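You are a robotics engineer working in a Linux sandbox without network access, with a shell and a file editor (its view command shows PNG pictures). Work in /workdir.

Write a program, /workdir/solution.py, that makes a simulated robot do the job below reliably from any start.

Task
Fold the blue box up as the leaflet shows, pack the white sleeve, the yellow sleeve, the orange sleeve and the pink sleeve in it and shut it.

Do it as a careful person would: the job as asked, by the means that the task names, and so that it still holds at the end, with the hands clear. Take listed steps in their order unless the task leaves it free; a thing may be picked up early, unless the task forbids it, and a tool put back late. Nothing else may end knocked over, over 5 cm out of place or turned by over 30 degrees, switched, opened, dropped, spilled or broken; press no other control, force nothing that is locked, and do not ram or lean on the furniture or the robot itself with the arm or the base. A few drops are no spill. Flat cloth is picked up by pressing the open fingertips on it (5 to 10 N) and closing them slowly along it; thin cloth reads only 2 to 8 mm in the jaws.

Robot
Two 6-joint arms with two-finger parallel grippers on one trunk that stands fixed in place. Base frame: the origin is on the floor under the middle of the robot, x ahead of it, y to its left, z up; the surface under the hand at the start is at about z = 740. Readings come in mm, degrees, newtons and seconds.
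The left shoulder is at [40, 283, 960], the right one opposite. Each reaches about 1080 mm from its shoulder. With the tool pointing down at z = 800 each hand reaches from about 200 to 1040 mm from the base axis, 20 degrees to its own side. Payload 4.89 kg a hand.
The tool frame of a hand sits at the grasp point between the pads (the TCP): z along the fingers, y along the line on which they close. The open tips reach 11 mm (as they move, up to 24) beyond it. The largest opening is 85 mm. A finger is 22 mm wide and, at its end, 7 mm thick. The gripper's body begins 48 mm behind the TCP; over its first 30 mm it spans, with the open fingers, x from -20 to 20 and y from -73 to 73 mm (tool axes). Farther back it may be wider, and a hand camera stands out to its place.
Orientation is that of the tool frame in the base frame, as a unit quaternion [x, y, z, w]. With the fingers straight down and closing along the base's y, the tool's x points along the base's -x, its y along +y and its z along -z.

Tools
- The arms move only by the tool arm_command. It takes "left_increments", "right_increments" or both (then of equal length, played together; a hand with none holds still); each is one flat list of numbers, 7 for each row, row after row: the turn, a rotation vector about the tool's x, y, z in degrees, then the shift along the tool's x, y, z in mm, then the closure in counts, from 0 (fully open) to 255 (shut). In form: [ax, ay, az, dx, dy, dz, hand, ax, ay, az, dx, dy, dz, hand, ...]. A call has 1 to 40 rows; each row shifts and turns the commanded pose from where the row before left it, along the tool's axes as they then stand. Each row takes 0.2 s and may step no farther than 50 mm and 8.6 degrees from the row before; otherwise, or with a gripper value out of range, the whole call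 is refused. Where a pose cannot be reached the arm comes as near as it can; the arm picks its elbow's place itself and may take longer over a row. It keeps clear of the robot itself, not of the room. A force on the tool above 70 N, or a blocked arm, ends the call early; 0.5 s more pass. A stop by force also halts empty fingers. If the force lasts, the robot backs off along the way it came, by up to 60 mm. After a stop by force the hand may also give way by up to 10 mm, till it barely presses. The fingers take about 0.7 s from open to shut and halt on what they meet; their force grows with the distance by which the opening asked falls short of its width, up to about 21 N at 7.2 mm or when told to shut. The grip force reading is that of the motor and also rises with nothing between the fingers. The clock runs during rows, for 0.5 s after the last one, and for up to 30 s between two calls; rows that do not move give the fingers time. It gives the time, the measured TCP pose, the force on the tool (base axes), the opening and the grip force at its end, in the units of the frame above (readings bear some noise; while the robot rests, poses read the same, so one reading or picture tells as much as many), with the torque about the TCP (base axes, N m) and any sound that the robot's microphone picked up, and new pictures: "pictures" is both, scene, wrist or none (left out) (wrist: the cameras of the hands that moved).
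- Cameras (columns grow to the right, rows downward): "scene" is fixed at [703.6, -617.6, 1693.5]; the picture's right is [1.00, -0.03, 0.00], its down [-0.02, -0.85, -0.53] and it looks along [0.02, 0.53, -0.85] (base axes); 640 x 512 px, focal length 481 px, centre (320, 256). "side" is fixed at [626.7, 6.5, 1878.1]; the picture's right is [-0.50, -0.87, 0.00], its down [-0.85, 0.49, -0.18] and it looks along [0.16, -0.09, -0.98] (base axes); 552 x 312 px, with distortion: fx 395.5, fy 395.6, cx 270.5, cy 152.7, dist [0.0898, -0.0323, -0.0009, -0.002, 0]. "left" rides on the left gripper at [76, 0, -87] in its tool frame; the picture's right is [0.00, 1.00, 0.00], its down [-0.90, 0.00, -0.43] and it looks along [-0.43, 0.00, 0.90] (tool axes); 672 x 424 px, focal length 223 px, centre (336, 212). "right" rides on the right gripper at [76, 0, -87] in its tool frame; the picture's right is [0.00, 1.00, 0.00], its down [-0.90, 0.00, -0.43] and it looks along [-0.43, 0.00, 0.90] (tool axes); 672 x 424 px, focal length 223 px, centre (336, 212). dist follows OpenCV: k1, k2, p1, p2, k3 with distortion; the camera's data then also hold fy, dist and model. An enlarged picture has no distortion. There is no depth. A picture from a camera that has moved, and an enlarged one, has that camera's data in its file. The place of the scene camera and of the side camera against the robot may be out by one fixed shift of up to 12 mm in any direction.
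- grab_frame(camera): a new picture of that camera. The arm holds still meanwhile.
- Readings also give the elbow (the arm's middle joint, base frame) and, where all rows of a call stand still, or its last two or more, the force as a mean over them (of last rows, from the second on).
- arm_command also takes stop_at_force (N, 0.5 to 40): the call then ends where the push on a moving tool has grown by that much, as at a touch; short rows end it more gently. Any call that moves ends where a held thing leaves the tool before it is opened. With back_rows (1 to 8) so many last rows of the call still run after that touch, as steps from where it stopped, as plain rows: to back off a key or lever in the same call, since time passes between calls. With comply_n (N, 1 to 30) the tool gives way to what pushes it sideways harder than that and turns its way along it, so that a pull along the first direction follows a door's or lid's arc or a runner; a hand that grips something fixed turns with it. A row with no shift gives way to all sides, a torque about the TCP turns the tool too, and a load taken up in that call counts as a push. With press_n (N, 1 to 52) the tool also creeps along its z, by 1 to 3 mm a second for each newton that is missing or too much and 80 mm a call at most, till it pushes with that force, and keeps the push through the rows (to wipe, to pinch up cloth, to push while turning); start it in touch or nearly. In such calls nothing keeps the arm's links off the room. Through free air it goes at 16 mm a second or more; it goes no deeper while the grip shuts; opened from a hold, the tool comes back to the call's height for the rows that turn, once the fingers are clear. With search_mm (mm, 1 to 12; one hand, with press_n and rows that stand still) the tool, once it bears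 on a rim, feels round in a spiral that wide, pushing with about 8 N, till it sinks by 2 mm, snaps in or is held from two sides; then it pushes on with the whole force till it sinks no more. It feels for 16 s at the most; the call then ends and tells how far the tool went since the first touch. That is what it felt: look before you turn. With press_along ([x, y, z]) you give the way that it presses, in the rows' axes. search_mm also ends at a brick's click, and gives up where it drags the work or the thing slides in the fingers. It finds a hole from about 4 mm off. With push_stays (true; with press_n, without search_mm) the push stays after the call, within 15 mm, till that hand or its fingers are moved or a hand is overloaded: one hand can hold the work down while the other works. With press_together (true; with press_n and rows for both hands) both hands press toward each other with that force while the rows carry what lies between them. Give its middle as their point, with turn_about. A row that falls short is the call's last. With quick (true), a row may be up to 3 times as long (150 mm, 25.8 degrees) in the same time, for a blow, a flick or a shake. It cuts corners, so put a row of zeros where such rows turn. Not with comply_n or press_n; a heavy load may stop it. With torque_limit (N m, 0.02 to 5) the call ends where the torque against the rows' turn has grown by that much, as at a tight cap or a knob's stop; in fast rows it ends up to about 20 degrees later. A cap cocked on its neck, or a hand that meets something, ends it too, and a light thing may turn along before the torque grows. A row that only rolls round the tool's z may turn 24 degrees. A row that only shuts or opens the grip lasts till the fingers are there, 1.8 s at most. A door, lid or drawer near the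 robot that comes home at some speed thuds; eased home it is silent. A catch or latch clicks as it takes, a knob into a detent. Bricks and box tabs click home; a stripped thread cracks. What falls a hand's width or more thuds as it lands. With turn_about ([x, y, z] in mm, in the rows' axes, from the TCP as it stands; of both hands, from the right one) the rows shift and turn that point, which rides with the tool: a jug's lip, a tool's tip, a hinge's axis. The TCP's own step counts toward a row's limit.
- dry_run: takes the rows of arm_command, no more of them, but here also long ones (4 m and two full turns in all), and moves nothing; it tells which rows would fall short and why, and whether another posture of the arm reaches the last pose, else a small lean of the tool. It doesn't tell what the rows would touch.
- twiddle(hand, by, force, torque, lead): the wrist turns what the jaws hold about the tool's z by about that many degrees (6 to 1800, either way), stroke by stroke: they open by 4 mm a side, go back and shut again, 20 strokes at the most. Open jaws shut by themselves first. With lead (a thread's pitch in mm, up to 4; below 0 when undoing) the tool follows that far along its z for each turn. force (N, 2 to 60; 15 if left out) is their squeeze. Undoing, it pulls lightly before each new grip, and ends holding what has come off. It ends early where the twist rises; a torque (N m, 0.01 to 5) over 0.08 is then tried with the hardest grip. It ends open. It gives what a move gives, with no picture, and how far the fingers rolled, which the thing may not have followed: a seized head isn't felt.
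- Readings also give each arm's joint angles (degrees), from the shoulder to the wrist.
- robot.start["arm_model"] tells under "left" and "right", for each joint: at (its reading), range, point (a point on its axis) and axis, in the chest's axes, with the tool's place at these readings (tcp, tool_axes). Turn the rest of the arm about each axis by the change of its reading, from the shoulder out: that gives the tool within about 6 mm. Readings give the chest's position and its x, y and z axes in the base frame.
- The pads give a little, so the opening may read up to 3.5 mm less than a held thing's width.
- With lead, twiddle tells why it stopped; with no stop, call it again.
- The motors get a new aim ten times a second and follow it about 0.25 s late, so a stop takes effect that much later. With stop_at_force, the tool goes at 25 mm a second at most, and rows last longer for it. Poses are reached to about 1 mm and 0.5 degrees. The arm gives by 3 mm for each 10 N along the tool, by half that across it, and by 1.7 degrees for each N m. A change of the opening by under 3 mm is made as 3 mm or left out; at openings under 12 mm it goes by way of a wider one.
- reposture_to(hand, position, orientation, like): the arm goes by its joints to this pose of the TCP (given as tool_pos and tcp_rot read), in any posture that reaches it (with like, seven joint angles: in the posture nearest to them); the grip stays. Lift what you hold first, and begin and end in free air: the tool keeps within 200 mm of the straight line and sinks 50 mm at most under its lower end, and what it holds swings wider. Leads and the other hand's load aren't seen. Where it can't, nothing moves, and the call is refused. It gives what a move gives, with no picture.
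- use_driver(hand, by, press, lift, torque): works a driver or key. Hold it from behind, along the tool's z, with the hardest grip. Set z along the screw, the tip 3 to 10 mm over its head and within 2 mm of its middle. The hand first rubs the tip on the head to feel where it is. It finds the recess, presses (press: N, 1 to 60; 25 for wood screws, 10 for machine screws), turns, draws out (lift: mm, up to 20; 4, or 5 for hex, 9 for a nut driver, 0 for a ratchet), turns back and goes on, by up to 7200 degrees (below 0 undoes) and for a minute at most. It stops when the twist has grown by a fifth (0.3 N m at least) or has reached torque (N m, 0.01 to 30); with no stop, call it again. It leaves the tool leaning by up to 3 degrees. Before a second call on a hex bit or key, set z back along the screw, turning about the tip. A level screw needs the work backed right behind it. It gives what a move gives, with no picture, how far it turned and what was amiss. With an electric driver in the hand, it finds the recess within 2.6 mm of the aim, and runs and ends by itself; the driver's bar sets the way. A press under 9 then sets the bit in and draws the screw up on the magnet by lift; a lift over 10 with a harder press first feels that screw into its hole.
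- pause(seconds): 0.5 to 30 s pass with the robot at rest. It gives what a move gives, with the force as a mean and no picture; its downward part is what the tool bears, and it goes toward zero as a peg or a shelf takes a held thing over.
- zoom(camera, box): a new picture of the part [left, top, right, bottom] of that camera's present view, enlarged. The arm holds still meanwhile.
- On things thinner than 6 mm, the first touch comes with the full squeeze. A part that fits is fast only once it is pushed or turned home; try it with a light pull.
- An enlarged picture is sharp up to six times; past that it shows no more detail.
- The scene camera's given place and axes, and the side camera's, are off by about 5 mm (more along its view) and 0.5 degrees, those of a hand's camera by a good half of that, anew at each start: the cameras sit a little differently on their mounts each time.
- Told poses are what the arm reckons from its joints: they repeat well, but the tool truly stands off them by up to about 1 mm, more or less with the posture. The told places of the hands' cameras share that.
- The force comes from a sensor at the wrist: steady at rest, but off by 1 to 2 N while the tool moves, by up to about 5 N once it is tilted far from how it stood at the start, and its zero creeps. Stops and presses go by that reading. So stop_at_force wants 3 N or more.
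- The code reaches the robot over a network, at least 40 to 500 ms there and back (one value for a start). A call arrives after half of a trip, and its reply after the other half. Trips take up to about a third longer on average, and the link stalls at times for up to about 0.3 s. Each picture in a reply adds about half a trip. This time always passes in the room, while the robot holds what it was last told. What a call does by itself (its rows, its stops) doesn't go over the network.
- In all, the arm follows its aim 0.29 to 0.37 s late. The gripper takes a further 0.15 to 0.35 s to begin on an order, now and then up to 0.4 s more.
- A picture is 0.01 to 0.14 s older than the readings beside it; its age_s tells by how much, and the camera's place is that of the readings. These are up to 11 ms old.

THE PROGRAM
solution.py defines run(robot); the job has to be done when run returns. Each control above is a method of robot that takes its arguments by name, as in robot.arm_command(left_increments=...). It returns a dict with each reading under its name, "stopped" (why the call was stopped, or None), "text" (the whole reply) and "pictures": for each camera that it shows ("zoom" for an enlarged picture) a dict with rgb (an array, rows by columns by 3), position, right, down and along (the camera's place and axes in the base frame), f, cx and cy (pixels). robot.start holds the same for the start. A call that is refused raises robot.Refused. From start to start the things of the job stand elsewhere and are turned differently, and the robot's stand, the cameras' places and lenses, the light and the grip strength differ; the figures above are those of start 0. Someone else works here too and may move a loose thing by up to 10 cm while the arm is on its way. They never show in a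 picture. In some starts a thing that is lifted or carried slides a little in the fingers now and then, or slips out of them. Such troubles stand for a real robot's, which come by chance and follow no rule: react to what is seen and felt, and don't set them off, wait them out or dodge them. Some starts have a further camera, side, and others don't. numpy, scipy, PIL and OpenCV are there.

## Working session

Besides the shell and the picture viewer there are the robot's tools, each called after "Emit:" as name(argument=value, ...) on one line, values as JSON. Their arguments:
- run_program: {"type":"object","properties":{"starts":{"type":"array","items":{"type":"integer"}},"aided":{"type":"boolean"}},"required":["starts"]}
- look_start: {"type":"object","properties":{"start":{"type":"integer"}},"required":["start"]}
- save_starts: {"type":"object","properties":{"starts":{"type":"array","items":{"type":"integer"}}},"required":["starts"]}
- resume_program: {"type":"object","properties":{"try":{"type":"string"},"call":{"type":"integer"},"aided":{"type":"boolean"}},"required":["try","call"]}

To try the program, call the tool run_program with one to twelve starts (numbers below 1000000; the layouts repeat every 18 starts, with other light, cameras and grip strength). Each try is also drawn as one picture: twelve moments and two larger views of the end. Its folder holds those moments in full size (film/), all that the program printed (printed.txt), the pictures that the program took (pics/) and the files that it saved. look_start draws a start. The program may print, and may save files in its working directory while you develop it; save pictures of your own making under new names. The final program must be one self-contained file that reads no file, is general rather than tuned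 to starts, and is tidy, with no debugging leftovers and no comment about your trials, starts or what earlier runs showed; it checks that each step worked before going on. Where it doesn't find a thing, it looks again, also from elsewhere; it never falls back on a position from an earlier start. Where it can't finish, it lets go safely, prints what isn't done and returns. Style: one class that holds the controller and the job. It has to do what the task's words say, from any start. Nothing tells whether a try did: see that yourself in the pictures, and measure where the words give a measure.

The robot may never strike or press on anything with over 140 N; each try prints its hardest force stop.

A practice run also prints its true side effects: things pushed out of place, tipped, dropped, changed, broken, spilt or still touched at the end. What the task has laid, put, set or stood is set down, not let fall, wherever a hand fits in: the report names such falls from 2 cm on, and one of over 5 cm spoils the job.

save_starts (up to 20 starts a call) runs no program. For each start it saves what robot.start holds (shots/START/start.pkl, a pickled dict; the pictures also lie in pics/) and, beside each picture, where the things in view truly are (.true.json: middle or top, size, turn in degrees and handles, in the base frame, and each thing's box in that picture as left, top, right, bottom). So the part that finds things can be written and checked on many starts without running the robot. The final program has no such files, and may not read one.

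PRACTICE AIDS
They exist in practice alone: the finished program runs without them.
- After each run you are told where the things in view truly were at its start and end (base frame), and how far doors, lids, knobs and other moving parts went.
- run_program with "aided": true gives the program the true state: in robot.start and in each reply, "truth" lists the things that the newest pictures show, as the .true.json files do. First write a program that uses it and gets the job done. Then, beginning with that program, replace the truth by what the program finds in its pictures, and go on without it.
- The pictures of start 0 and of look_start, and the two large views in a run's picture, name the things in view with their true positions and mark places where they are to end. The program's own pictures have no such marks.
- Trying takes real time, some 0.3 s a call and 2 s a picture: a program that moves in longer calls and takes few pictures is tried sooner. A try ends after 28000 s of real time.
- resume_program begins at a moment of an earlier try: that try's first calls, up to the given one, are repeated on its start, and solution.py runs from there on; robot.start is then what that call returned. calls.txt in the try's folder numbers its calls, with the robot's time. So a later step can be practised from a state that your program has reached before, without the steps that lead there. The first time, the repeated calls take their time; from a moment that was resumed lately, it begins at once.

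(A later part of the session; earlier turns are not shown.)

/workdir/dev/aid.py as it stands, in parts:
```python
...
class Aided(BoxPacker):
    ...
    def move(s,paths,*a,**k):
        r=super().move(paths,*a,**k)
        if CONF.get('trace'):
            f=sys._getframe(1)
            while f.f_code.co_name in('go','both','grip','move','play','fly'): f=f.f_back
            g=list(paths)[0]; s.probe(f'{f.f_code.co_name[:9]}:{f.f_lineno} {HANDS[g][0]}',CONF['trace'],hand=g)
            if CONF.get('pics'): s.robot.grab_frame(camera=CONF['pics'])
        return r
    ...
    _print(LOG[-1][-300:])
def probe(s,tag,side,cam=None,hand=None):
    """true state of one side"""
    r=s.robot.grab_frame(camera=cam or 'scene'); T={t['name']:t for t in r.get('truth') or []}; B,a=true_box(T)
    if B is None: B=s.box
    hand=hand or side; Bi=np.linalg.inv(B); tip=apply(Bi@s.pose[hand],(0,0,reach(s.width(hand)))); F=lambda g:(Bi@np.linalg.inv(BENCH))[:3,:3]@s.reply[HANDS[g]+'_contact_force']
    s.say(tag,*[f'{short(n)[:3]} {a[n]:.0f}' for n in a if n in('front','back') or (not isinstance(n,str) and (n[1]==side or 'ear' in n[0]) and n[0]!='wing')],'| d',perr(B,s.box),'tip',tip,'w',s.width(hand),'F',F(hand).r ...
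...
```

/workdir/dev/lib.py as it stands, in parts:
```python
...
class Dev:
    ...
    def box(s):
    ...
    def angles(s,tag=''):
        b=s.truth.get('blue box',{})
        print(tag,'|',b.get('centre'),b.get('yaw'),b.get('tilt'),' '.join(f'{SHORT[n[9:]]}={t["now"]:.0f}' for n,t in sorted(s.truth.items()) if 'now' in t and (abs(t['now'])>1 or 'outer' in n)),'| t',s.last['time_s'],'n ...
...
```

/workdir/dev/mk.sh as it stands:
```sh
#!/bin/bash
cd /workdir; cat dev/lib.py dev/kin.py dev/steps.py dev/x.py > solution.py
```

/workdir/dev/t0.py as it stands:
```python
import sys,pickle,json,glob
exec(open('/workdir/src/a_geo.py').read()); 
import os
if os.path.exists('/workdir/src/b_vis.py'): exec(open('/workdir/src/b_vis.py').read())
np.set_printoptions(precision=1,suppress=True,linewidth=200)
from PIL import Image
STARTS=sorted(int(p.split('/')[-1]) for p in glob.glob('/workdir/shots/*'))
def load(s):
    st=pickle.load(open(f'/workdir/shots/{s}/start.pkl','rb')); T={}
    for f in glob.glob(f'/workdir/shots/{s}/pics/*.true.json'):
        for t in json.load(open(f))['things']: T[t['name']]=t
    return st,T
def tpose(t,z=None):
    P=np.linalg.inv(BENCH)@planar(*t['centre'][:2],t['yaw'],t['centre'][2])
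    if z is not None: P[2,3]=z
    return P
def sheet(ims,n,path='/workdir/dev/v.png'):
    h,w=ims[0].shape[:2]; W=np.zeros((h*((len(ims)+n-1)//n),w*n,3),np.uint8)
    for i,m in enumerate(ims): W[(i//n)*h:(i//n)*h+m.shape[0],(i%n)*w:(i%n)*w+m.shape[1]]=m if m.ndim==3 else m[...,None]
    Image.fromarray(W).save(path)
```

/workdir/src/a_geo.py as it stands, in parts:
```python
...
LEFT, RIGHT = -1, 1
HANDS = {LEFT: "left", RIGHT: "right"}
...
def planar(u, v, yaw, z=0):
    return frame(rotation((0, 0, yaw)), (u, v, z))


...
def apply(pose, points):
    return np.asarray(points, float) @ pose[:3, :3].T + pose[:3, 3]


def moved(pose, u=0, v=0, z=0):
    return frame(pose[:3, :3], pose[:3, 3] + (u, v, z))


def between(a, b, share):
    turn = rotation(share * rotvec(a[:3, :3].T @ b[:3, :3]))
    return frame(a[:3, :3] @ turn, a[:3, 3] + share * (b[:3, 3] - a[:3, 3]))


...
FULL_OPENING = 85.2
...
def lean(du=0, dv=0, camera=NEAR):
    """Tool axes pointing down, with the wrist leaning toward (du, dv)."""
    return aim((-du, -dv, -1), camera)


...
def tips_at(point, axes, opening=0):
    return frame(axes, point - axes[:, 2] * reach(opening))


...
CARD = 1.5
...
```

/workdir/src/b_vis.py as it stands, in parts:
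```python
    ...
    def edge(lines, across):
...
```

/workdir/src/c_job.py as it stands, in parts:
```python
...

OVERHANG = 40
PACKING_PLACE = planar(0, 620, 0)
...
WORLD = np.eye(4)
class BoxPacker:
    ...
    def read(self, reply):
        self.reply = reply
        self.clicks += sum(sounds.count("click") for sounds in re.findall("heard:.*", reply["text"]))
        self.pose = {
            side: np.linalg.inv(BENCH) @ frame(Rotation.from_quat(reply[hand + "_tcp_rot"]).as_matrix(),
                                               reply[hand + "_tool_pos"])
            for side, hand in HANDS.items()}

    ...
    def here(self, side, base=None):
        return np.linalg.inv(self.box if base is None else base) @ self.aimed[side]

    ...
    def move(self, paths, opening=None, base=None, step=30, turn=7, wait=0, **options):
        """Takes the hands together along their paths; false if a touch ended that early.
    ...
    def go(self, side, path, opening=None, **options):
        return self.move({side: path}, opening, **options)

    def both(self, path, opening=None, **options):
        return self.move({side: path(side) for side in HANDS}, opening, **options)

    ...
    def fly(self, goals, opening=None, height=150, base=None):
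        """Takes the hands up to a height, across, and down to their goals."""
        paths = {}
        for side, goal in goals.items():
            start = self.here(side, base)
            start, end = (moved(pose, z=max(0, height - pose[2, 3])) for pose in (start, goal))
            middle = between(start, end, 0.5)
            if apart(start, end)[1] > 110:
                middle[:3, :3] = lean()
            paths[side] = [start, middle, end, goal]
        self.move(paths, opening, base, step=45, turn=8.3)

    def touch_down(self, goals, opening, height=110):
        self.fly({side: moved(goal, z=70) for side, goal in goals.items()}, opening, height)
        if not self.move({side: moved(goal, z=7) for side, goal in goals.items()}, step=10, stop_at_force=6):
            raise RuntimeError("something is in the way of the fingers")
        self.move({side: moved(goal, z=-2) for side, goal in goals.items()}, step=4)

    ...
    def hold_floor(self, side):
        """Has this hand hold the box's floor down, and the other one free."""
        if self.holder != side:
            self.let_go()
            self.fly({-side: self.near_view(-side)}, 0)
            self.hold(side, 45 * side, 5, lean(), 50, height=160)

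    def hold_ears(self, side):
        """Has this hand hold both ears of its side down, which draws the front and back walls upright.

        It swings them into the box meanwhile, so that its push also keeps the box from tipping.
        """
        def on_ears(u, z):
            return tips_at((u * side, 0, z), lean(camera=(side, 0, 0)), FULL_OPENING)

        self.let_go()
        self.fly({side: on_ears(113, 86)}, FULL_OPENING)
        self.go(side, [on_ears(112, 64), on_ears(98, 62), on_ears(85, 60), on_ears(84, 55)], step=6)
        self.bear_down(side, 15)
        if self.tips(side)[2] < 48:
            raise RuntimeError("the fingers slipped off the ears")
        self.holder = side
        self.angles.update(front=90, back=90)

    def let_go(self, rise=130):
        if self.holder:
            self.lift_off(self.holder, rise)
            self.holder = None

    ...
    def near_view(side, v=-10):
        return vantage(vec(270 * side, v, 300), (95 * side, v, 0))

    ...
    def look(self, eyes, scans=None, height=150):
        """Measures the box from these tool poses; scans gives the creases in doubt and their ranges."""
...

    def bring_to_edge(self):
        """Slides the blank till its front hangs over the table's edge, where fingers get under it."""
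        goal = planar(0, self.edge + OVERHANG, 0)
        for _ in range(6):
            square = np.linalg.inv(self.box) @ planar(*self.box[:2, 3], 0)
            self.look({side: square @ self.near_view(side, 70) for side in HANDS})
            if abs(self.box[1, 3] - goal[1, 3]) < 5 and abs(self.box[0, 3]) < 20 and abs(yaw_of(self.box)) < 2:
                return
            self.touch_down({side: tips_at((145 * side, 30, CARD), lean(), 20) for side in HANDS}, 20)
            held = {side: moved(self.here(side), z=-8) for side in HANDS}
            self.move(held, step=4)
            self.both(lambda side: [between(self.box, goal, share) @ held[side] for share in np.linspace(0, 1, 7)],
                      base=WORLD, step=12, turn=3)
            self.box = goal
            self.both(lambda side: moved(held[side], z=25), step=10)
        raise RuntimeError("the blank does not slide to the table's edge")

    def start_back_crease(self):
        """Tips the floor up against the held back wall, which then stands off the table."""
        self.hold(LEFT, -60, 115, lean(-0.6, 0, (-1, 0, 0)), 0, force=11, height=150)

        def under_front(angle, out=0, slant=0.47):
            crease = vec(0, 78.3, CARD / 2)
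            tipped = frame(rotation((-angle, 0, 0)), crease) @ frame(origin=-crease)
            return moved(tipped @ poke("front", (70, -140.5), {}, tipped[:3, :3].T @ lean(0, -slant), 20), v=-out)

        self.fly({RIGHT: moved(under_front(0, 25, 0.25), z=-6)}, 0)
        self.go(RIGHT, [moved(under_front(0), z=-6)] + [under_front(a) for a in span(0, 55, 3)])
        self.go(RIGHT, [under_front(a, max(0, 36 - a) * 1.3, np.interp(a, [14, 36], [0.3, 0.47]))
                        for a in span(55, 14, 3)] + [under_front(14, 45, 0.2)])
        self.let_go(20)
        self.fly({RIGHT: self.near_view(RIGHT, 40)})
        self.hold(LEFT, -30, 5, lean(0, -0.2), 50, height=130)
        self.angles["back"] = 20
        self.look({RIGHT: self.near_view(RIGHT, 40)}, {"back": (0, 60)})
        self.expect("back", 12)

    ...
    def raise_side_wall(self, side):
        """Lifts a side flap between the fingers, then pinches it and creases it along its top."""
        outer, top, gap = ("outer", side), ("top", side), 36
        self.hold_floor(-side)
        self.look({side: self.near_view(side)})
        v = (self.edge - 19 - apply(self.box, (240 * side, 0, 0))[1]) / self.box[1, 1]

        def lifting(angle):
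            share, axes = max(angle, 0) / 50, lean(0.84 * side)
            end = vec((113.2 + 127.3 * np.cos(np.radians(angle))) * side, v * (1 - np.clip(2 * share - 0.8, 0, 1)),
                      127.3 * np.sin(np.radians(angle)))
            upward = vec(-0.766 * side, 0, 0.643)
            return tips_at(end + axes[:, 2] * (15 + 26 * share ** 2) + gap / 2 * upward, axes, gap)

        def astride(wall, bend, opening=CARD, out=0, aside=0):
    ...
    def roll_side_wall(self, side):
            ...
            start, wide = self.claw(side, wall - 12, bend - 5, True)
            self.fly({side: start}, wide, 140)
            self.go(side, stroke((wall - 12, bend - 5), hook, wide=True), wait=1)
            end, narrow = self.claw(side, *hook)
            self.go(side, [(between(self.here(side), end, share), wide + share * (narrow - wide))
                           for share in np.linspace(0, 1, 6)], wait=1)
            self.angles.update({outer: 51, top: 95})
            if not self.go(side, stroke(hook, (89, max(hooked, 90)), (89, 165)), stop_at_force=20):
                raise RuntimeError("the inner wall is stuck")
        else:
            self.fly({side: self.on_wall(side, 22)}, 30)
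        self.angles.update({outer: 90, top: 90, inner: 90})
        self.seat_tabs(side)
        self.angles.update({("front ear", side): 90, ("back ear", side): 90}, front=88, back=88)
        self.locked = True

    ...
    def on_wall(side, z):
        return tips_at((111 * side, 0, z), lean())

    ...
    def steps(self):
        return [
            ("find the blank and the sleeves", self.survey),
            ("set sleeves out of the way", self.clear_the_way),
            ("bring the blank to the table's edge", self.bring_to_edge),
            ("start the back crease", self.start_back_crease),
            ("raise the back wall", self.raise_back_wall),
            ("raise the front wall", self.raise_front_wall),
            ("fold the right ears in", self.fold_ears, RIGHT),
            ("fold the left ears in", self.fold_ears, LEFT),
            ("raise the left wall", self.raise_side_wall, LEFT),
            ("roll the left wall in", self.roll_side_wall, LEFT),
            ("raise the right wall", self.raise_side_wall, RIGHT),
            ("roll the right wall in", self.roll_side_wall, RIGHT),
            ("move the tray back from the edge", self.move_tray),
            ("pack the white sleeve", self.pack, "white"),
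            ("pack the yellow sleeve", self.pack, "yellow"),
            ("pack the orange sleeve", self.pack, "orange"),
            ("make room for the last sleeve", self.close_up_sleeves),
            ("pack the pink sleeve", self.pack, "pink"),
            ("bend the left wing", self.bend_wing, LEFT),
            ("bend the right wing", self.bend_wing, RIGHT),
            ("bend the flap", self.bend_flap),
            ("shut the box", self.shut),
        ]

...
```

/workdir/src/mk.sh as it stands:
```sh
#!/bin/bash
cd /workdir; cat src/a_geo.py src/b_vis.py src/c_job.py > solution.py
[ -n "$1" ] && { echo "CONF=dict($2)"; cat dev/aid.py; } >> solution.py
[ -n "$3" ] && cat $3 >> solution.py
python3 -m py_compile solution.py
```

```bash
cd /workdir && for r in 040 041 042 043; do echo == $r; cut -c1-170 runs/${r}_start3/printed.txt | head -24 | tail -14; done 2>/dev/null | grep -v "^  \[.*! stopped" | head -50; grep -n "def roll" -A42 dev/steps_ok034.py | head -60
```

```text
== 040
  [356] held fro 91 bac 89 | d [0.6 1.  0.4] tip [-163.1  -10.   218.5] w 0.0 F [-0. -1. -1.] H [ 1. -2. 16.]
  [364] pushed top 70 inn 4 out 77 feL 90 beL 89 | d [1.  1.3 0.2] tip [-107.1   -0.1   58.9] w 68.5 F [-1. -1.  1.] H [-0. -1. 14.]
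  [368] closed top 66 inn 4 out 82 feL 90 beL 89 | d [0.7 1.3 0.2] tip [-101.4   -1.3   63.4] w 51.4 F [-2. -1. -1.] H [ 1. -2. 14.]
  [371] (89, 90) top 81 inn 6 out 88 feL 90 beL 90 | d [0.7 1.3 0.2] tip [-95.2  -1.   57.8] w 44.8 F [-1. -1.  0.] H [-0. -1. 12.]
  [373] (89, 110) top 93 inn 10 out 88 feL 90 beL 90 | d [0.7 1.3 0.2] tip [-94.6  -1.   51.8] w 44.8 F [-0.  1.  1.] H [-1.  0. 15.]
  [376] (89, 130) inn 32 top 93 out 88 feL 90 beL 90 | d [0.7 1.3 0.2] tip [-94.8  -1.5  37.6] w 42.2 F [-0. -0.  3.] H [-1.  0. 15.]
  [378] (89, 150) inn 48 out 90 top 100 feL 90 beL 90 | d [0.7 1.3 0.2] tip [-98.3  -0.9  19.5] w 32.6 F [0. 0. 2.] H [-1.  0. 15.]
  [381] (89, 165) inn 63 out 90 top 100 feL 90 beL 90 | d [1.  1.3 0.2] tip [-104.5   -0.9   12.7] w 20.4 F [ 2. -1.  0.] H [-1.  0. 15.]
  [383] shut inn 107 out 90 top 73 feL 90 beL 90 | d [-0.3  2.  -0. ] tip [-111.1   -1.2   13. ] w 6.3 F [-2. -1. 12.] H [-0.  0. 14.]
  [388] over top 73 inn 106 out 90 feL 90 beL 90 | d [-0.3  2.  -0. ] tip [-110.4   -2.2   67.9] w 0.0 F [ 0. -0.  0.] H [-0.  0. 14.]
  [390] pressed top 73 inn 106 out 90 feL 90 beL 90 | d [-0.3  2.  -0. ] tip [-110.4   -2.5   64. ] w 0.0 F [-1. -7. 17.] H [-0.  1. 14.]
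  [396] box [  0. 531.   2.] err [ 1.1 -0.1  0.1] outL ?90 innL ?90 beR 83+11 
== 041
  [392] press 12 top 73 inn 106 out 90 feL 90 beL 90 | d [-0.3  2.  -0. ] tip [-110.3   -2.4   64.3] w 0.0 F [-2. -3. 13.] H [-0.  1. 14.]
  [394] press 18 top 73 inn 106 out 90 feL 90 beL 90 | d [-0.3  2.  -0. ] tip [-110.3   -2.4   64.2] w 0.0 F [-2. -5. 17.] H [ 0.  1. 14.]
  [396] press 24 top 74 inn 105 out 90 feL 90 beL 90 | d [-0.3  2.  -0. ] tip [-110.2   -2.3   64.1] w 0.0 F [-3. -6. 25.] H [-0.  1. 14.]
  [398] press 30 top 74 inn 105 out 90 feL 90 beL 90 | d [ 0.1  2.3 -0.3] tip [-110.5   -2.9   64. ] w 0.0 F [-4. -8. 32.] H [ 0.  1. 16.]
  [400] press 36 top 74 inn 105 out 90 feL 90 beL 90 | d [ 0.1  2.3 -0.3] tip [-110.4   -2.7   63.9] w 0.0 F [-5. -8. 35.] H [ 1.  0. 14.]
  [401] press 44 top 74 inn 104 out 90 feL 90 beL 90 | d [ 0.1  2.3 -0.3] tip [-110.5   -2.7   63.5] w 0.0 F [ -6. -11.  45.] H [-0.  0. 14.]
== 042
  [384] press 15 inn 107 out 90 top 73 feL 90 beL 90 | d [ 0.  2. -0.] tip [-111.4   -1.    13.1] w 6.3 F [-1. -1. 12.] H [ 0.  1. 14.]
  [386] press 22 inn 107 out 90 top 74 feL 90 beL 90 | d [ 0.  2. -0.] tip [-111.3   -0.9   13.1] w 6.3 F [-2. -5. 21.] H [-0.  0. 14.]
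  [388] press 30 inn 106 out 90 top 74 feL 90 beL 90 | d [ 0.  2. -0.] tip [-111.3   -0.8   13. ] w 6.3 F [-4. -7. 30.] H [-0.  0. 14.]
  [390] press 38 inn 105 out 90 top 75 feL 90 beL 90 | d [ 0.1  2.3 -0.3] tip [-111.2   -1.4   12.9] w 6.3 F [-4. -7. 36.] H [ 0. -0. 15.]
  [392] press 46 inn 102 out 90 top 78 feL 90 beL 90 | d [ 0.1  2.3 -0.3] tip [-111.2   -1.2   12.4] w 6.3 F [ -6. -12.  49.] H [ 0. -0. 14.]
42.9
== 043
  [384] grip 5.5 9.6 inn 107 out 90 top 72 feL 90 beL 90 | d [-3.   1.4 -0.3] tip [-110.5   -1.3   18.8] w 7.0 F [-4. -0. -0.] H [ 0.  0. 15.]
  [386] wipe inn 105 out 90 top 76 feL 90 beL 90 | d [-2.3  1.4 -0.3] tip [-111.6   -1.    11.4] w 6.3 F [-6. -2. 10.] H [-1.  0. 16.]
  [388] wipe out 90 inn 103 top 77 feL 90 beL 90 | d [-2.3  1.4 -0.3] tip [-111.1   -0.5    3.8] w 6.3 F [-6.  0. 11.] H [-0.  0. 15.]
  [394] grip 4.5 8.3 inn 102 out 90 top 78 feL 90 beL 90 | d [-1.6  1.4 -0.3] tip [-111.3   -2.1   19.4] w 6.3 F [-3. -1. -1.] H [ 1.  0. 15.]
  [396] wipe inn 101 out 90 top 80 feL 90 beL 90 | d [-1.3  1.4 -0.3] tip [-111.4   -1.    12.5] w 6.3 F [-4. -1. 14.] H [ 1.  0. 14.]
  [397] wipe out 90 inn 100 top 81 feL 90 beL 90 | d [-1.3  1.4 -0.3] tip [-111.3   -0.6    4.7] w 6.3 F [-4. -0. 13.] H [ 1.  0. 14.]
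  [403] grip 3.5 14.0 inn 99 out 90 top 82 feL 90 beL 90 | d [-1.3  1.4 -0.3] tip [-111.1   -1.9   19.4] w 6.3 F [-2. -1. -1.] H [ 0. -0. 14.]
  [405] wipe inn 98 out 90 top 82 feL 90 beL 90 | d [-1.3  1.4 -0.3] tip [-111.    -1.4   16. ] w 6.3 F [-5. -4. 21.] H [ 0. -1. 15.]
  [407] wipe inn 97 out 90 top 84 feL 90 beL 90 | d [-1.3  1.4 -0.3] tip [-111.    -0.3    8.4] w 6.3 F [-6. -3. 22.] H [ 1. -1. 15.]
  [413] grip 2 21.3 inn 96 out 90 top 84 feL 90 beL 90 | d [-1.   1.4 -0.3] tip [-111.2   -2.2   19.2] w 6.3 F [-3. -0. -1.] H [ 0.  0. 15.]
  [415] wipe inn 95 out 90 top 86 feL 90 beL 90 | d [-1.   1.4 -0.3] tip [-111.2   -2.    18.9] w 6.3 F [-4. -7. 29.] H [ 0.  1. 14.]
  [417] ! heard: click, click
  [417] wipe inn 93 out 90 top 88 feL 90 beL 90 | d [-1.   1.4 -0.3] tip [-111.2   -0.6   11.9] w 6.3 F [-5. -5. 32.] H [ 0.  1. 14.]
108:    def roll(s,h):
109-        g=SG[h]; R=lean(0,0,(0,-1,0))
110-        s.fly(h,*s.claw(h,30,40),z=140)
111-        s.stroke(h,[(30,40),(55,60),(74,68),(86,70)])
112-        r=s.stroke(h,[(86,70),(86,108)],2,stop_at_force=6); print(r['stopped'])
113-        s.stroke(h,[(87,100),(88,130),(89,150),(90,160)])
114-        s.go(h,s.claw(h,90,180)[0],0,wait=5); s.note('shut',h); print(s.last[h+'_grip_width'])
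115-        s.go(h,s.claw(h,90,180)[0],30,wait=2)
116-        s.go(h,[at((111*g,0,80),R,30),at((111*g,0,80),R,0),at((111*g,0,72),R,0),at((111*g,0,68),R,0)],[30,0,0,0],step=15)
117-        s.go(h,at((111*g,0,57),R,0),step=3,wait=1); s.note('pressed',h)
118-        s.go(h,at((111*g,0,85),R,0))
119-    def shove(s,x):
120-        s.box(); R=lean(0,0,(0,-1,0)); B0=s.B.copy(); B1=frame(rot(UP,-90),(x,B0[1,3],740))
121-        s.both(lambda g:at((111*g,0,110),R,30),30,step=40); s.both(lambda g:at((111*g,0,35),R,0),step=15)
122-        s.both(lambda g:at((111*g,0,35),R,0),0,wait=3); print(s.last['left_grip_width'],s.last['right_grip_width'])
123-        s.B=B1; s.both(lambda g:at((111*g,0,35),R,0),step=15); s.note('shoved','left')
124-        s.both(lambda g:at((111*g,0,35),R,0),30,wait=2); s.both(lambda g:at((111*g,0,110),R,0)); s.both(lambda g:at((300*g,-30,130),R,0),step=40); s.note('free')
125-    def pack(s,h,name,u):
126-        for k in range(2):
127-            s.look(name); t=s.truth[name+' sleeve']; Bi=np.linalg.inv(s.B); c=(Bi@A(*t['centre'],1))[:3]; a=np.radians(t['yaw'])
128-            d=Bi[:3,:3]@A(np.cos(a),np.sin(a),0); d*=-np.sign(d[1]); R=lean(0,0,d); T=at((*c[:2],27),R,44)
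129-            s.fly(h,s.off(T,(0,0,60)),80,z=130 if k==0 else 0)
130-        s.go(h,T); s.go(h,T,37,wait=3); print(s.last[h+'_grip_width'],s.last[h+'_grip_force'])
131-        R=lean(0,0,(0,-1,0)); P=lambda v,z,u=u:at((u,v,z),R,44)
132-        s.carry=True; s.go(h,[s.off(T,(0,0,95)),P(-3,121,290*SG[h]),P(-3,121),P(-3,62)],step=30); s.go(h,[P(0,41),P(6,32),P(6,28)],step=8); s.carry=False; s.say('set',[h])
133-        s.go(h,P(6,28),48,wait=2); s.go(h,P(6,70),step=15)
134-        if name=='orange':
135-            Q=lambda u,z:at((u,6,z),R,0)
136-            s.go(h,Q(85,70),0,wait=2); s.go(h,Q(85,25),step=15); s.go(h,Q(40,25),step=6); s.say('pushed',[h]); s.go(h,[Q(48,25),Q(48,70)],step=15)
137-        s.go(h,[P(0,130),P(-3,130,290*SG[h])]); print([(n[0],np.round((Bi@A(*t['centre'],1))[:3]),t['yaw']) for n,t in s.truth.items() if 'sleeve' in n and 'centre' in t])
138-    def steady(s,h):
139-        R=lean(0,0,(0,-1,0)); T=at((111*SG[h],0,50),R,0); s.fly(h,T,26,z=110); s.go(h,T,0,wait=3)
140-    def unsteady(s,h):
141-        s.go(h,s.here(h),26,wait=2); s.go(h,s.off(s.here(h),(0,0,60))); s.away(h,130)
142-    def wing(s,h,lid,top=118):
143-        g=SG[h]; k=K[h]
144-        def P(a,w=1.5,out=0):
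145-            ang={'all':1,'back':90,'lid':lid,'wing'+k:a}; T=fold(ang)['wing'+k]; z=-T[:3,:3]@unit((.6*g,1,0))
146-            return tag(at((T@A(130*g,250,0,1))[:3]-out*z,aim(z,g*T[:3,0]),w),ang)
147-        s.fly(h,P(0,40,50),40,z=250); s.go(h,P(0)); s.go(h,P(0),0,wait=3); s.note('wing pinched',h); print(s.last[h+'_grip_width'])
148-        s.go(h,[P(a) for a in span(0,top)],wait=3); s.note('wing bent',h)
149-        s.go(h,[P(a) for a in span(top,62)]); s.go(h,P(62),25,wait=2); s.go(h,[P(62,25,50),P(30,25,110)]); s.note('wing')
150-    def flap(s,h,lid,top=80,side=.25):
```

```bash
cd /workdir && python3 - <<'E'
p='src/c_job.py'; s=open(p).read()
def rep(a,b):
    global s
    assert s.count(a)==1,(s.count(a),a); s=s.replace(a,b)
rep('''        def on_ears(u, z):
            return tips_at((u * side, 0, z), lean(camera=(side, 0, 0)), FULL_OPENING)
''','''        def on_ears(u, v, z):
            return tips_at((u * side, v, z), lean(camera=(side, 0, 0)), FULL_OPENING)
''')
rep('''        self.fly({side: on_ears(113, 86)}, FULL_OPENING)
        self.go(side, [on_ears(112, 64), on_ears(98, 62), on_ears(85, 60), on_ears(84, 55)], step=6)
''','''        self.fly({side: on_ears(113, 7, 86)}, FULL_OPENING)
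        self.go(side, [on_ears(112, 7, 73), on_ears(112, 3, 64), on_ears(98, 1, 62), on_ears(85, 0, 60),
                       on_ears(84, 0, 55)], step=6)
''')
rep('''                raise RuntimeError("the inner wall is stuck")
''','''                raise RuntimeError("the inner wall is stuck")
            self.go(side, self.on_wall(side, 11), 0, wait=4)
''')
a=s.index('    def bring_to_edge(self):'); b=s.index('    def start_back_crease')
s=s[:a]+'''    def bring_to_edge(self):
        """Slides the blank till its front hangs over the table's edge, where fingers get under it."""
        def on_card(side):
            u = 45 if ("outer", side) in self.angles else 195 if "front" in self.angles else 145
            return tips_at((u * side, 25, CARD), lean(), 20)

        goal = planar(0, self.edge + OVERHANG, 0)
        self.let_go()
        for _ in range(6):
            square = np.linalg.inv(self.box) @ planar(*self.box[:2, 3], 0)
            self.look({side: square @ self.near_view(side, -10 if self.angles.get("front") else 70) for side in HANDS})
            if abs(self.box[0, 3]) < 25 and all(abs(self.overhang(side) - 35) < 8 for side in HANDS):
                return
            self.touch_down({side: on_card(side) for side in HANDS}, 20, 140)
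            held = {side: moved(self.here(side), z=-5) for side in HANDS}
            self.move(held, step=4)
            self.both(lambda side: [between(self.box, goal, share) @ held[side] for share in np.linspace(0, 1, 7)],
                      base=WORLD, step=12, turn=3)
            self.box = goal
            self.both(lambda side: moved(held[side], z=25), step=10)
        raise RuntimeError("the blank does not slide to the table's edge")

    def overhang(self, side):
        """How far the front corner of a side flap stands out beyond the table's edge."""
        return self.edge - apply(self.box, (240.5 * side, -73.5, 0))[1]

'''+s[b:]
rep('''        outer, top, gap = ("outer", side), ("top", side), 36
        self.hold_floor(-side)
''','''        outer, top, gap = ("outer", side), ("top", side), 36
        if not 24 < self.overhang(side) < 50:
            self.bring_to_edge()
        self.hold_floor(-side)
''')
rep('''            ("roll the left wall in", self.roll_side_wall, LEFT),
            ("raise the right wall", self.raise_side_wall, RIGHT),
''','''            ("raise the right wall", self.raise_side_wall, RIGHT),
            ("roll the left wall in", self.roll_side_wall, LEFT),
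''')
rep("OVERHANG = 40","OVERHANG = 38")
open(p,'w').write(s)
E
sed -i 's/^def probe(s,tag,side,cam=None,hand=None):/def probe(s,tag,side,cam=None,hand=None):\n    if side==2: side=hand/' dev/aid.py
sed -i "s/if CONF.get('trace'):/if CONF.get('trace') and s.stage in CONF.get('at',range(99)):/" dev/aid.py
src/mk.sh aid "last=12,once=1,trace=2,at=(10,11)"
```

```text
(no output)
```

Emit:
resume_program(try="044_start14", call=129, aided=true)

```text
start 14: the program ran to its end; ended at 530 s after 144 calls; force stops 0; side effects: dozen box left side is still touched; dozen box left inner is still touched; picture: runs/050_start14/film.png
truly, at the start (base frame, mm): blue box middle [587.0, -99.0, 741.0], turned -63.0 degrees; white sleeve middle [670.0, 238.0, 762.0], turned 2.0 degrees; blue box inside top [590.0, -97.0, 742.0], turned -63.0 degrees; yellow sleeve middle [552.0, 376.0, 762.0], turned -15.0 degrees; orange sleeve middle [554.0, -431.0, 762.0], turned -6.0 degrees; pink sleeve middle [580.0, -545.0, 762.0], turned -14.0 degrees; blue box left back ear middle [617.0, 81.0, 741.0], turned to 0.0 degrees (shut 90.0, open 0.0); blue box left lid wing middle [726.0, 116.0, 741.0], turned to 0.0 degrees (shut 90.0, open 0.0); blue box left inner wall middle [491.0, 89.0, 741.0], turned to 0.0 degrees (shut 90.0, open 0.0); blue box left wall top middle [506.0, 60.0, 741.0], turned to 0.0 degrees (shut 90.0, open 0.0); blue box left outer wall middle [521.0, 30.0, 741.0], turned to 0.0 degrees (shut 90.0, open 0.0); blue box back wall middle [684.0, -49.0, 741.0], turned to -0.0 degrees (shut 90.0, open 0.0); blue box lid middle [781.0, -1.0, 741.0], turned to -0.0 degrees (shut 90.0, open 0.0); blue box right inner wall middle [682.0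, -287.0, 741.0], turned to 0.0 degrees (shut 90.0, open 0.0); blue box tuck flap middle [875.0, 47.0, 741.0], turned to -0.0 degrees (shut 90.0, open 0.0); blue box right front ear middle [557.0, -279.0, 741.0], turned to -0.0 degrees (shut 90.0, open 0.0)
truly, at the end (base frame, mm): blue box middle [485.0, 156.0, 1072.0], turned -154.0 degrees; white sleeve middle [742.0, 283.0, 762.0], turned 0.0 degrees; blue box inside top [486.0, 153.0, 1075.0], turned -154.0 degrees; yellow sleeve middle [552.0, 376.0, 762.0], turned -15.0 degrees; orange sleeve middle [554.0, -431.0, 762.0], turned -6.0 degrees; pink sleeve middle [580.0, -545.0, 762.0], turned -14.0 degrees; blue box left wall top middle [565.0, 229.0, 1140.0], turned to 87.0 degrees (shut 90.0, open 0.0); blue box left inner wall middle [572.0, 216.0, 1113.0], turned to 93.3 degrees (shut 90.0, open 0.0); blue box left outer wall middle [576.0, 218.0, 1113.0], turned to 89.6 degrees (shut 90.0, open 0.0); blue box left front ear middle [560.0, 251.0, 1091.0], turned to 89.7 degrees (shut 90.0, open 0.0); blue box left back ear middle [589.0, 181.0, 1133.0], turned to 89.7 degrees (shut 90.0, open 0.0); blue box left lid wing middle [586.0, 194.0, 1255.0], turned to 0.1 degrees (shut 90.0, open 0.0); blue box front wall middle [449.0, 231.0, 1062.0], turned to 90.4 degrees (shut 90.0, open 0.0); blue box back wall middle [502.0, 104.0, 1137.0], turned to 89.4 degrees (shut 90.0, open 0.0); blue box lid middle [472.0, 136.0, 1236.0], turned to -7.3 degrees (shut 90.0, open 0.0); blue box tuck flap middle [445.0, 165.0, 1334.0], turned to 0.0 degrees (shut 90.0, open 0.0)
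truly, parts that move: blue box left back ear turns from 90 (shut) to 0 (open) degrees: 0 at the start, 0 to 89.7 on the way, 89.7 at the end; blue box left lid wing turns from 90 (shut) to 0 (open) degrees: 0 at the start, 0 to 0.1 on the way, 0.1 at the end; blue box left inner wall turns from 90 (shut) to 0 (open) degrees: 0 at the start, 0 to 107.1 on the way, 93.3 at the end; blue box left wall top turns from 90 (shut) to 0 (open) degrees: 0 at the start, 0 to 100.6 on the way, 87 at the end; blue box left outer wall turns from 90 (shut) to 0 (open) degrees: 0 at the start, 0 to 90.1 on the way, 89.6 at the end; blue box back wall turns from 90 (shut) to 0 (open) degrees: -0 at the start, -0 to 91.2 on the way, 89.4 at the end; blue box lid turns from 90 (shut) to 0 (open) degrees: -0 at the start, -7.3 to 8.4 on the way, -7.3 at the end; blue box right inner wall turns from 90 (shut) to 0 (open) degrees: 0 at the start, -1.2 to 106.4 on the way, 89.9 at the end
~~~~~~^^^^^^^^^^^^^  File "solution.py", line 1498, in attempt    if CONF.get('once'): a[0](*a[1:]); return True                         ~~~~^^^^^^^^  File "solution.py", line 1157, in move_tray    raise RuntimeError("the tray did not follow the hands")RuntimeError: the tray did not follow the hands
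```

```bash
cd /workdir && cut -c1-190 runs/050_start14/log.txt | uniq | sed -n 2,70p
```

```text
9 raise the right wall 302.1
  [303] ! stopped in row 3 (right hand): LEFT
  [311] box [ 16. 479.   3.] err [-0.5 -0.6  0.2] 
  [331] box [  9. 471.   1.] err [-0.7  0.   0.3] 
  [350] box [  5. 469.   1.] err [-0.4 -0.4 -0.4] 
  [366] box [  5. 470.   1.] err [-1.1 -0.  -0.2] 
  [391] box [  5. 470.   1.] err [-0.7  0.4 -0.2] outR ?38 topR ?49 
10 roll the left wall in 391.4
  [393] ! stopped in row 3 (left hand): LEFT
  [394] lift_off:682 l beL 86 feL 86 inn 0 bac 64 fro 73 out 34 top 48 | d [ 0.7 -0.4  0.2] tip [-45.4   4.7 130.8] w 50.5 F [ 0. -0. -0.] H [0. 0. 0.]
  [399] hold_ears:708 r inn 0 top 49 beR 84 out 38 feR 85 beL 86 feL 86 | d [ 0.9 -0.7  0.7] tip [112.9   6.6  85.3] w 85.1 F [0. 0. 0.] H [ 0. -0.  0.]
  [403] hold_ears:709 r beR 116 feR 116 out 38 inn 0 top 49 bac 84 fro 84 | d [ 0.9 -0.2  0.2] tip [83.8 -0.1 57.7] w 88.1 F [ 0. -1.  4.] H [ 0. -0. -0.]
  [404] bear_down:675 r beR 116 feR 117 out 38 top 49 inn 0 bac 89 fro 90 | d [ 0.9 -0.2  0.2] tip [83.4  0.3 51.3] w 88.8 F [ 1. -0. 10.] H [ 0. -1. -0.]
  [409] look:794 l beR 116 feR 116 bac 91 fro 91 | d [ 0.9 -0.2  0.2] tip [-164.3   -9.1  218.1] w 0.0 F [ 0. -1.  0.] H [ 0. -2. 15.]
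  [410] box [  5. 470.   1.] err [-0.6 -0.6  0.3] outL ?33 feR 116-30 beR 116-29 
  [416] roll_side:1099 l beR 116 feR 116 top 48 inn 0 out 34 bac 91 fro 91 | d [ 0.7  0.5 -0.3] tip [-216.7   -1.8   31.8] w 68.6 F [-2. -3.  4.] H [ 0. -2. 14.]
  [420] roll_side:1100 l top 69 inn 4 out 78 beR 116 feR 117 feL 90 beL 90 | d [ 0.8  0.5 -0.1] tip [-107.2   -0.6   58.4] w 68.6 F [-2. -3.  2.] H [ 2. -2. 14.]
  [422] roll_side:1102 l top 63 inn 4 out 83 beR 116 feR 117 feL 90 beL 90 | d [ 0.8  0.5 -0.1] tip [-101.7   -0.9   63.6] w 52.5 F [-2. -3.  1.] H [ 2. -3. 16.]
  [428] roll_side:1105 l inn 63 out 90 top 101 feL 90 beL 90 beR 116 feR 117 | d [ 0.4  0.8 -0.1] tip [-104.1   -1.7   12.5] w 21.1 F [ 1. -0.  1.] H [-1. -3. 14.]
  [430] roll_side:1107 l inn 107 out 90 top 73 feL 90 beL 90 feR 115 beR 115 | d [-0.2  1.5 -0.1] tip [-111.4   -1.4   12.5] w 6.3 F [-2.  0.  5.] H [ 1.  0. 14.]
  [432] seat_tabs:1123 l top 73 inn 106 out 90 feL 90 beL 90 feR 114 beR 114 | d [-0.2  1.5 -0.1] tip [-111.    -2.    24.2] w 20.5 F [ 0. -0. -0.] H [ 1.  0. 14.]
  [435] seat_tabs:1124 l inn 107 top 74 out 90 feL 90 beL 90 feR 114 beR 114 | d [-0.2  1.5 -0.1] tip [-111.1   -1.8   23.1] w 6.3 F [-2. -1.  0.] H [ 1.  0. 14.]
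  [438] seat_tabs:1127 l out 90 inn 103 top 77 feL 90 beL 90 feR 115 beR 114 | d [-0.2  1.5 -0.1] tip [-111.2   -1.5    3.8] w 6.3 F [-1. -1.  7.] H [ 0.  0. 14.]
  [440] seat_tabs:1128 l out 90 inn 102 top 77 feL 90 beL 90 feR 115 beR 114 | d [-0.2  1.5 -0.1] tip [-111.3   -1.7    8. ] w 24.1 F [ 0. -0. -0.] H [ 1. -0. 14.]
  [441] seat_tabs:1129 l top 78 feR 115 beR 114 inn 102 out 90 feL 90 beL 90 | d [-0.2  1.5 -0.1] tip [-110.4   -2.2   79.9] w 24.1 F [ 0. -0. -0.] H [ 1.  0. 14.]
  [444] seat_tabs:1131 l top 78 feR 115 beR 114 inn 102 out 90 feL 90 beL 90 | d [-0.2  1.5 -0.1] tip [-110.4   -2.4   80. ] w 0.0 F [ 1. -0. -0.] H [ 1.  0. 14.]
  [446] seat_tabs:1132 l top 82 feR 115 beR 114 inn 98 out 90 feL 90 beL 90 | d [-0.2  1.5 -0.1] tip [-110.6   -2.2   63.7] w 0.0 F [ 1. -0.  5.] H [ 0.  0. 14.]
  [448] ! heard: click, click
  [448] bear_down:675 l top 90 feR 115 beR 114 inn 90 out 90 feL 90 beL 90 | d [-0.2  1.5 -0.1] tip [-110.2   -2.    62.7] w 0.0 F [-2. -4. 22.] H [ 2.  1. 15.]
  [449] lift_off:682 l top 90 feR 115 beR 114 inn 90 out 90 feL 90 beL 90 | d [-0.2  1.5 -0.1] tip [-110.6   -2.1   79.4] w 0.0 F [ 0. -1.  0.] H [ 2.  1. 15.]
11 roll the right wall in 450.4
  [452] lift_off:682 r beL 90 feL 90 inn 0 | d [4.2 3.6 2.1] tip [ 80.3  -6.4 170.4] w 85.1 F [ 1. -1. -1.] H [-0. -1. -0.]
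  [457] hold_floo:696 r beL 90 feL 90 bac 90 fro 90 | d [4.4 3.4 1.7] tip [158.5 -17.6 218.2] w 0.0 F [-0.  0. -1.] H [ 0. -1. -0.]
  [459] touch_dow:667 l top 89 inn 90 out 90 beL 90 feL 90 bac 90 fro 90 | d [4.4 3.4 1.7] tip [-49.5   3.3  71.7] w 50.2 F [ 0. -0.  0.] H [1. 0. 0.]
  [462] touch_dow:668 l inn 90 out 90 top 89 beL 90 feL 90 bac 90 fro 90 | d [4.4 3.4 1.7] tip [-49.7   3.5   8.4] w 50.2 F [ 0. -0.  0.] H [1. 0. 0.]
  [464] touch_dow:670 l inn 90 out 90 beL 90 top 89 feL 90 bac 90 fro 90 | d [2.9 3.1 1.7] tip [-48.    3.8   1.4] w 50.2 F [ 0. -2.  6.] H [1. 0. 0.]
  [466] bear_down:675 l inn 90 out 90 beL 90 top 89 feL 90 bac 90 fro 90 | d [2.9 3.1 1.7] tip [-47.6   3.9   1.2] w 51.2 F [-1. -4. 14.] H [1. 0. 1.]
  [468] look:794 r beL 90 feL 90 bac 90 fro 90 | d [2.9 3.1 1.7] tip [159.8 -17.5 218.1] w 0.0 F [1. 0. 0.] H [-1. -3. 14.]
  [469] box [  8. 473.   2.] err [-1.2 -0.3  0. ] outR ?35 
  [474] roll_side:1099 r top 48 inn 0 beL 90 feL 90 bac 90 out 37 fro 90 | d [1.2 0.6 0.1] tip [212.3  -1.4  33.8] w 68.0 F [-0.  1.  1.] H [-1. -4. 16.]
  [478] roll_side:1100 r top 66 inn 3 out 82 feR 89 beR 89 beL 90 feL 90 | d [1.2 0.4 0.1] tip [104.9  -0.7  58.5] w 68.0 F [1. 0. 1.] H [-1. -2. 15.]
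  [481] roll_side:1102 r top 61 inn 3 out 86 feR 90 beR 90 beL 90 feL 90 | d [1.2 0.4 0.1] tip [100.   -0.8  64. ] w 52.1 F [ 1.  1. -0.] H [-1. -2. 15.]
  [487] ! stopped in row 23 (right hand): LEFT
  [488] roll_side:1105 r inn 63 out 89 top 100 feR 90 beR 90 beL 90 feL 90 | d [1.2 0.4 0.1] tip [103.3  -0.9  12.3] w 21.4 F [-0. -1.  0.] H [-2. -1. 15.]
  [490] roll_side:1107 r inn 106 out 90 top 73 feR 90 beR 90 beL 90 feL 90 | d [2.2 0.3 0.2] tip [110.6  -0.6  12.6] w 7.3 F [ 6. -2.  4.] H [ 1. -1. 15.]
  [492] seat_tabs:1123 r top 82 inn 97 out 90 feR 90 beR 90 beL 90 feL 90 | d [2.2 0.3 0.1] tip [108.6  -0.2  23.9] w 19.5 F [ 2.  0. -2.] H [ 0. -1. 15.]
  [494] seat_tabs:1124 r top 84 inn 96 out 90 feR 90 beR 90 beL 90 feL 90 | d [1.6 0.4 0.1] tip [110.9  -0.6  23.9] w 6.3 F [ 5. -0.  0.] H [-1. -1. 15.]
  [497] ! heard: click, click
  [497] seat_tabs:1127 r out 90 inn 91 top 90 beR 90 feR 90 beL 90 feL 90 | d [1.2 0.4 0.1] tip [111.3   0.1   3.7] w 6.3 F [ 7. -1.  7.] H [-1. -1. 15.]
  [499] seat_tabs:1128 r inn 90 out 90 top 89 feR 90 beR 90 beL 90 feL 90 | d [1.2 0.4 0.1] tip [109.6  -0.8   8.7] w 24.1 F [ 1. -0. -1.] H [-1. -1. 15.]
  [500] seat_tabs:1129 r top 89 inn 90 out 90 beL 90 feL 90 feR 90 | d [ 1.2  0.7 -0.1] tip [109.4  -0.3  80.5] w 24.1 F [ 1.  0. -2.] H [-1. -1. 15.]
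12 move the tray back from the edge 500.5
  [502] ! stopped in row 3 (left hand): LEFT
  [509] box [  8. 473.   2.] err [-0.7 -0.1 -0. ] 
  [530] resync [1.2 0.5] [0.6 0.4 0.8]
  [530] LOST [-156.  485.  -64.] err [-54.6 199.2  64.5] lid -7+13 BAD
Aided(robot).run()         ~~~~~~~~~~~~~~~~^^  File "solution.py", line 1503, in run    if s.stage>CONF.get('last',99) or not s.attempt(*S[s.stage]): break                                   
```

```bash
cd /workdir && python3 - <<'E'
p='src/c_job.py'; s=open(p).read()
def rep(a,b):
    global s
    assert s.count(a)==1,(s.count(a),a); s=s.replace(a,b)
rep("paths[side] = [start, middle, end, goal]","paths[side] = [(start, self.opening[side]), middle, end, goal]")
open(p,'w').write(s)
E
cat > dev/callat.sh <<'E'
#!/bin/bash
# usage: callat.sh run stage
d=$(ls -d /workdir/runs/$1*|head -1); t=$(grep -E "^$2 " $d/log.txt | head -1 | awk '{print $NF}'); echo "t=$t"; grep -n " ${t}\b\| ${t%.*}\.[0-9]\b" $d/calls.txt | head -4
E
chmod +x dev/callat.sh; dev/callat.sh 050 12; head -3 runs/050_start14/calls.txt; src/mk.sh aid "once=1"
```

```text
t=500.5
256:256 500.5 s arm_command
257:257 500.6 s grab_frame
1 2.5 s arm_command
2 3.7 s pause
3 3.8 s grab_frame
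```

Emit:
resume_program(try="050_start14", call=256, aided=true)

```text
start 14: the program ran to its end; ended at 612 s after 66 calls; force stops 0; side effects: none; picture: runs/051_start14/film.png
truly, at the start (base frame, mm): blue box middle [587.0, -99.0, 741.0], turned -63.0 degrees; white sleeve middle [670.0, 238.0, 762.0], turned 2.0 degrees; blue box inside top [590.0, -97.0, 742.0], turned -63.0 degrees; yellow sleeve middle [552.0, 376.0, 762.0], turned -15.0 degrees; orange sleeve middle [554.0, -431.0, 762.0], turned -6.0 degrees; pink sleeve middle [580.0, -545.0, 762.0], turned -14.0 degrees; blue box left back ear middle [617.0, 81.0, 741.0], turned to 0.0 degrees (shut 90.0, open 0.0); blue box left lid wing middle [726.0, 116.0, 741.0], turned to 0.0 degrees (shut 90.0, open 0.0); blue box left inner wall middle [491.0, 89.0, 741.0], turned to 0.0 degrees (shut 90.0, open 0.0); blue box left wall top middle [506.0, 60.0, 741.0], turned to 0.0 degrees (shut 90.0, open 0.0); blue box left outer wall middle [521.0, 30.0, 741.0], turned to 0.0 degrees (shut 90.0, open 0.0); blue box back wall middle [684.0, -49.0, 741.0], turned to -0.0 degrees (shut 90.0, open 0.0); blue box lid middle [781.0, -1.0, 741.0], turned to -0.0 degrees (shut 90.0, open 0.0); blue box right inner wall middle [682.0, -287.0, 741.0], turned to 0.0 degrees (shut 90.0, open 0.0); blue box tuck flap middle [875.0, 47.0, 741.0], turned to -0.0 degrees (shut 90.0, open 0.0); blue box right front ear middle [557.0, -279.0, 741.0], turned to -0.0 degrees (shut 90.0, open 0.0)
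truly, at the end (base frame, mm): blue box middle [621.0, 1.0, 741.0], turned -90.0 degrees; white sleeve middle [627.0, 66.0, 764.0], turned 0.0 degrees; blue box inside top [625.0, 1.0, 742.0], turned -90.0 degrees; yellow sleeve middle [626.0, 6.0, 764.0], turned 0.0 degrees; orange sleeve middle [564.0, -353.0, 762.0], turned -5.0 degrees; pink sleeve middle [580.0, -545.0, 762.0], turned -14.0 degrees; blue box tuck flap middle [687.0, 0.0, 985.0], turned to -0.0 degrees (shut 90.0, open 0.0); blue box left lid wing middle [694.0, 129.0, 884.0], turned to 0.1 degrees (shut 90.0, open 0.0); blue box right outer wall middle [620.0, -113.0, 772.0], turned to 89.6 degrees (shut 90.0, open 0.0); blue box right wall top middle [620.0, -111.0, 803.0], turned to 89.6 degrees (shut 90.0, open 0.0); blue box right inner wall middle [620.0, -108.0, 772.0], turned to 89.7 degrees (shut 90.0, open 0.0); blue box right back ear middle [663.0, -111.0, 770.0], turned to 89.7 degrees (shut 90.0, open 0.0); blue box right lid wing middle [693.0, -129.0, 884.0], turned to 1.1 degrees (shut 90.0, open 0.0); blue box left wall top middle [621.0, 112.0, 803.0], turned to 88.1 degrees (shut 90.0, open 0.0); blue box lid middle [694.0, 0.0, 880.0], turned to 3.6 degrees (shut 90.0, open 0.0); blue box left front ear middle [579.0, 112.0, 770.0], turned to 89.7 degrees (shut 90.0, open 0.0)
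truly, parts that move: blue box left back ear turns from 90 (shut) to 0 (open) degrees: 0 at the start, 0 to 89.7 on the way, 89.7 at the end; blue box left lid wing turns from 90 (shut) to 0 (open) degrees: 0 at the start, 0 to 0.1 on the way, 0.1 at the end; blue box left inner wall turns from 90 (shut) to 0 (open) degrees: 0 at the start, 0 to 107.1 on the way, 91.2 at the end; blue box left wall top turns from 90 (shut) to 0 (open) degrees: 0 at the start, 0 to 100.6 on the way, 88.1 at the end; blue box left outer wall turns from 90 (shut) to 0 (open) degrees: 0 at the start, 0 to 89.9 on the way, 89.6 at the end; blue box back wall turns from 90 (shut) to 0 (open) degrees: -0 at the start, -0 to 91.2 on the way, 90.1 at the end; blue box lid turns from 90 (shut) to 0 (open) degrees: -0 at the start, -0.8 to 8.4 on the way, 3.6 at the end; blue box right inner wall turns from 90 (shut) to 0 (open) degrees: 0 at the start, -1.2 to 106.4 on the way, 89.7 at the end
ips)  File "solution.py", line 1475, in pick    s.busy=None; r=super().pick(n,tips); s.busy=n; return r                   ~~~~~~~~~~~~^^^^^^^^  File "solution.py", line 863, in pick    raise RuntimeError(f"the {name} sleeve is not in the fingers")RuntimeError: the orange sleeve is not in the fingers
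```

```bash
cd /workdir && cut -c1-190 runs/051_start14/log.txt | uniq | sed -n 2,70p
```

```text
12 move the tray back from the edge 500.5
  [502] ! stopped in row 3 (left hand): LEFT
  [509] box [  8. 473.   2.] err [-0.8 -0.  -0.1] 
  [529] box [ -1. 621.  -0.] err [-0.5  2.8  0.1] 
13 pack the white sleeve 529.0
  [545] box [ -1. 621.  -0.] err [-2.3  4.2 -0.7] BAD
  [550] slide [6.6 0.9] true [-0.3  0.5] 0 BAD
  [556] ! stopped in row 7 (left hand): touch on the row's line, as far along as the tool got
  [562] resync [1.7 0.4] [-0.2  0.5  0.5]
  [562] packed w [-66.   6.   0.] [-66.   6.   0.]
14 pack the yellow sleeve 565.4
  [569] resync [2.  0.4] [-0.1  0.1  0.6]
  [580] box [ -1. 621.  -0.] err [-2.3  4.2 -0.7] BAD
  [585] slide [-1.5  3. ] true [-1.5 -0.6] 0 BAD
  [591] ! stopped in row 7 (left hand): touch on the row's line, as far along as the tool got
  [597] packed w [-66.   6.  -0.] [-65.   6.   0.] y [-5.  3. -0.] [-5.  5.  0.]
15 pack the orange sleeve 600.8
  File "solution.py", line 1498, in attempt    if CONF.get('once'): a[0](*a[1:]); return True                         ~~~~^^^^^^^^  File "solution.py", line 1165, in pack    side = self.pick
```

```bash
cd /workdir && cat dev/rec.py; ls runs/051_start14/*.pkl | xargs -n1 basename
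```

```text
exec(open('/workdir/dev/t0.py').read()); exec(open('/workdir/src/c_job.py').read())
_a=open('/workdir/dev/aid.py').read(); exec(_a[:_a.index('class Aided')])
def recs(pat,kind=''):
    return sorted(f for p in pat.split(',') for f in glob.glob(f'/workdir/runs/{p}*/rec_*{kind}*.pkl'))
def lrec(f):
    R=pickle.load(open(f,'rb')); V=[]
    for r in R['views']:
        pic={**r['pic'],'rgb':cv2.imdecode(r['pic']['png'],1)}; v=make_view(r['side'],pic,r['mount']); v.rgb=pic['rgb']; v.tool=r['tool']; v.T=r['T']
        if r['side'] in R['colours']: mark_card(v,*R['colours'][r['side']])
        V.append(v)
    R['V']=V; R['f']=f.split('/')[-2][:14]+'/'+f.split('/')[-1][4:-4]; return R
def lines(im,v,P,col,k=1,closed=True):
    cv2.polylines(im,[np.round((np.clip(project(v,P),-9999,9999)*k+(k-1)/2)*16).astype(np.int32)],closed,col,1,cv2.LINE_AA,4)
def drawbox(im,v,box,ang,col=(255,0,0),k=1):
    for n,P in fold(ang).items(): lines(im,v,apply(box@P,outline(n)),col,k)
    return im
def drawsl(im,v,P,col=(255,0,0),k=1,top=False):
    for z in (22,) if top else (22,-22): lines(im,v,rectangle(P@frame(origin=(0,0,z)),132,44),col,k)
    return im
rec_12_023_locate.pkl
rec_12_024_locate.pkl
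rec_13_025_refind.pkl
rec_13_026_locate.pkl
rec_13_027_grip.pkl
rec_13_028_grip.pkl
rec_13_029_packed.pkl
rec_14_030_refind.pkl
rec_14_031_locate.pkl
rec_14_032_grip.pkl
rec_14_033_grip.pkl
rec_14_034_packed.pkl
rec_15_035_refind.pkl
state.pkl
```

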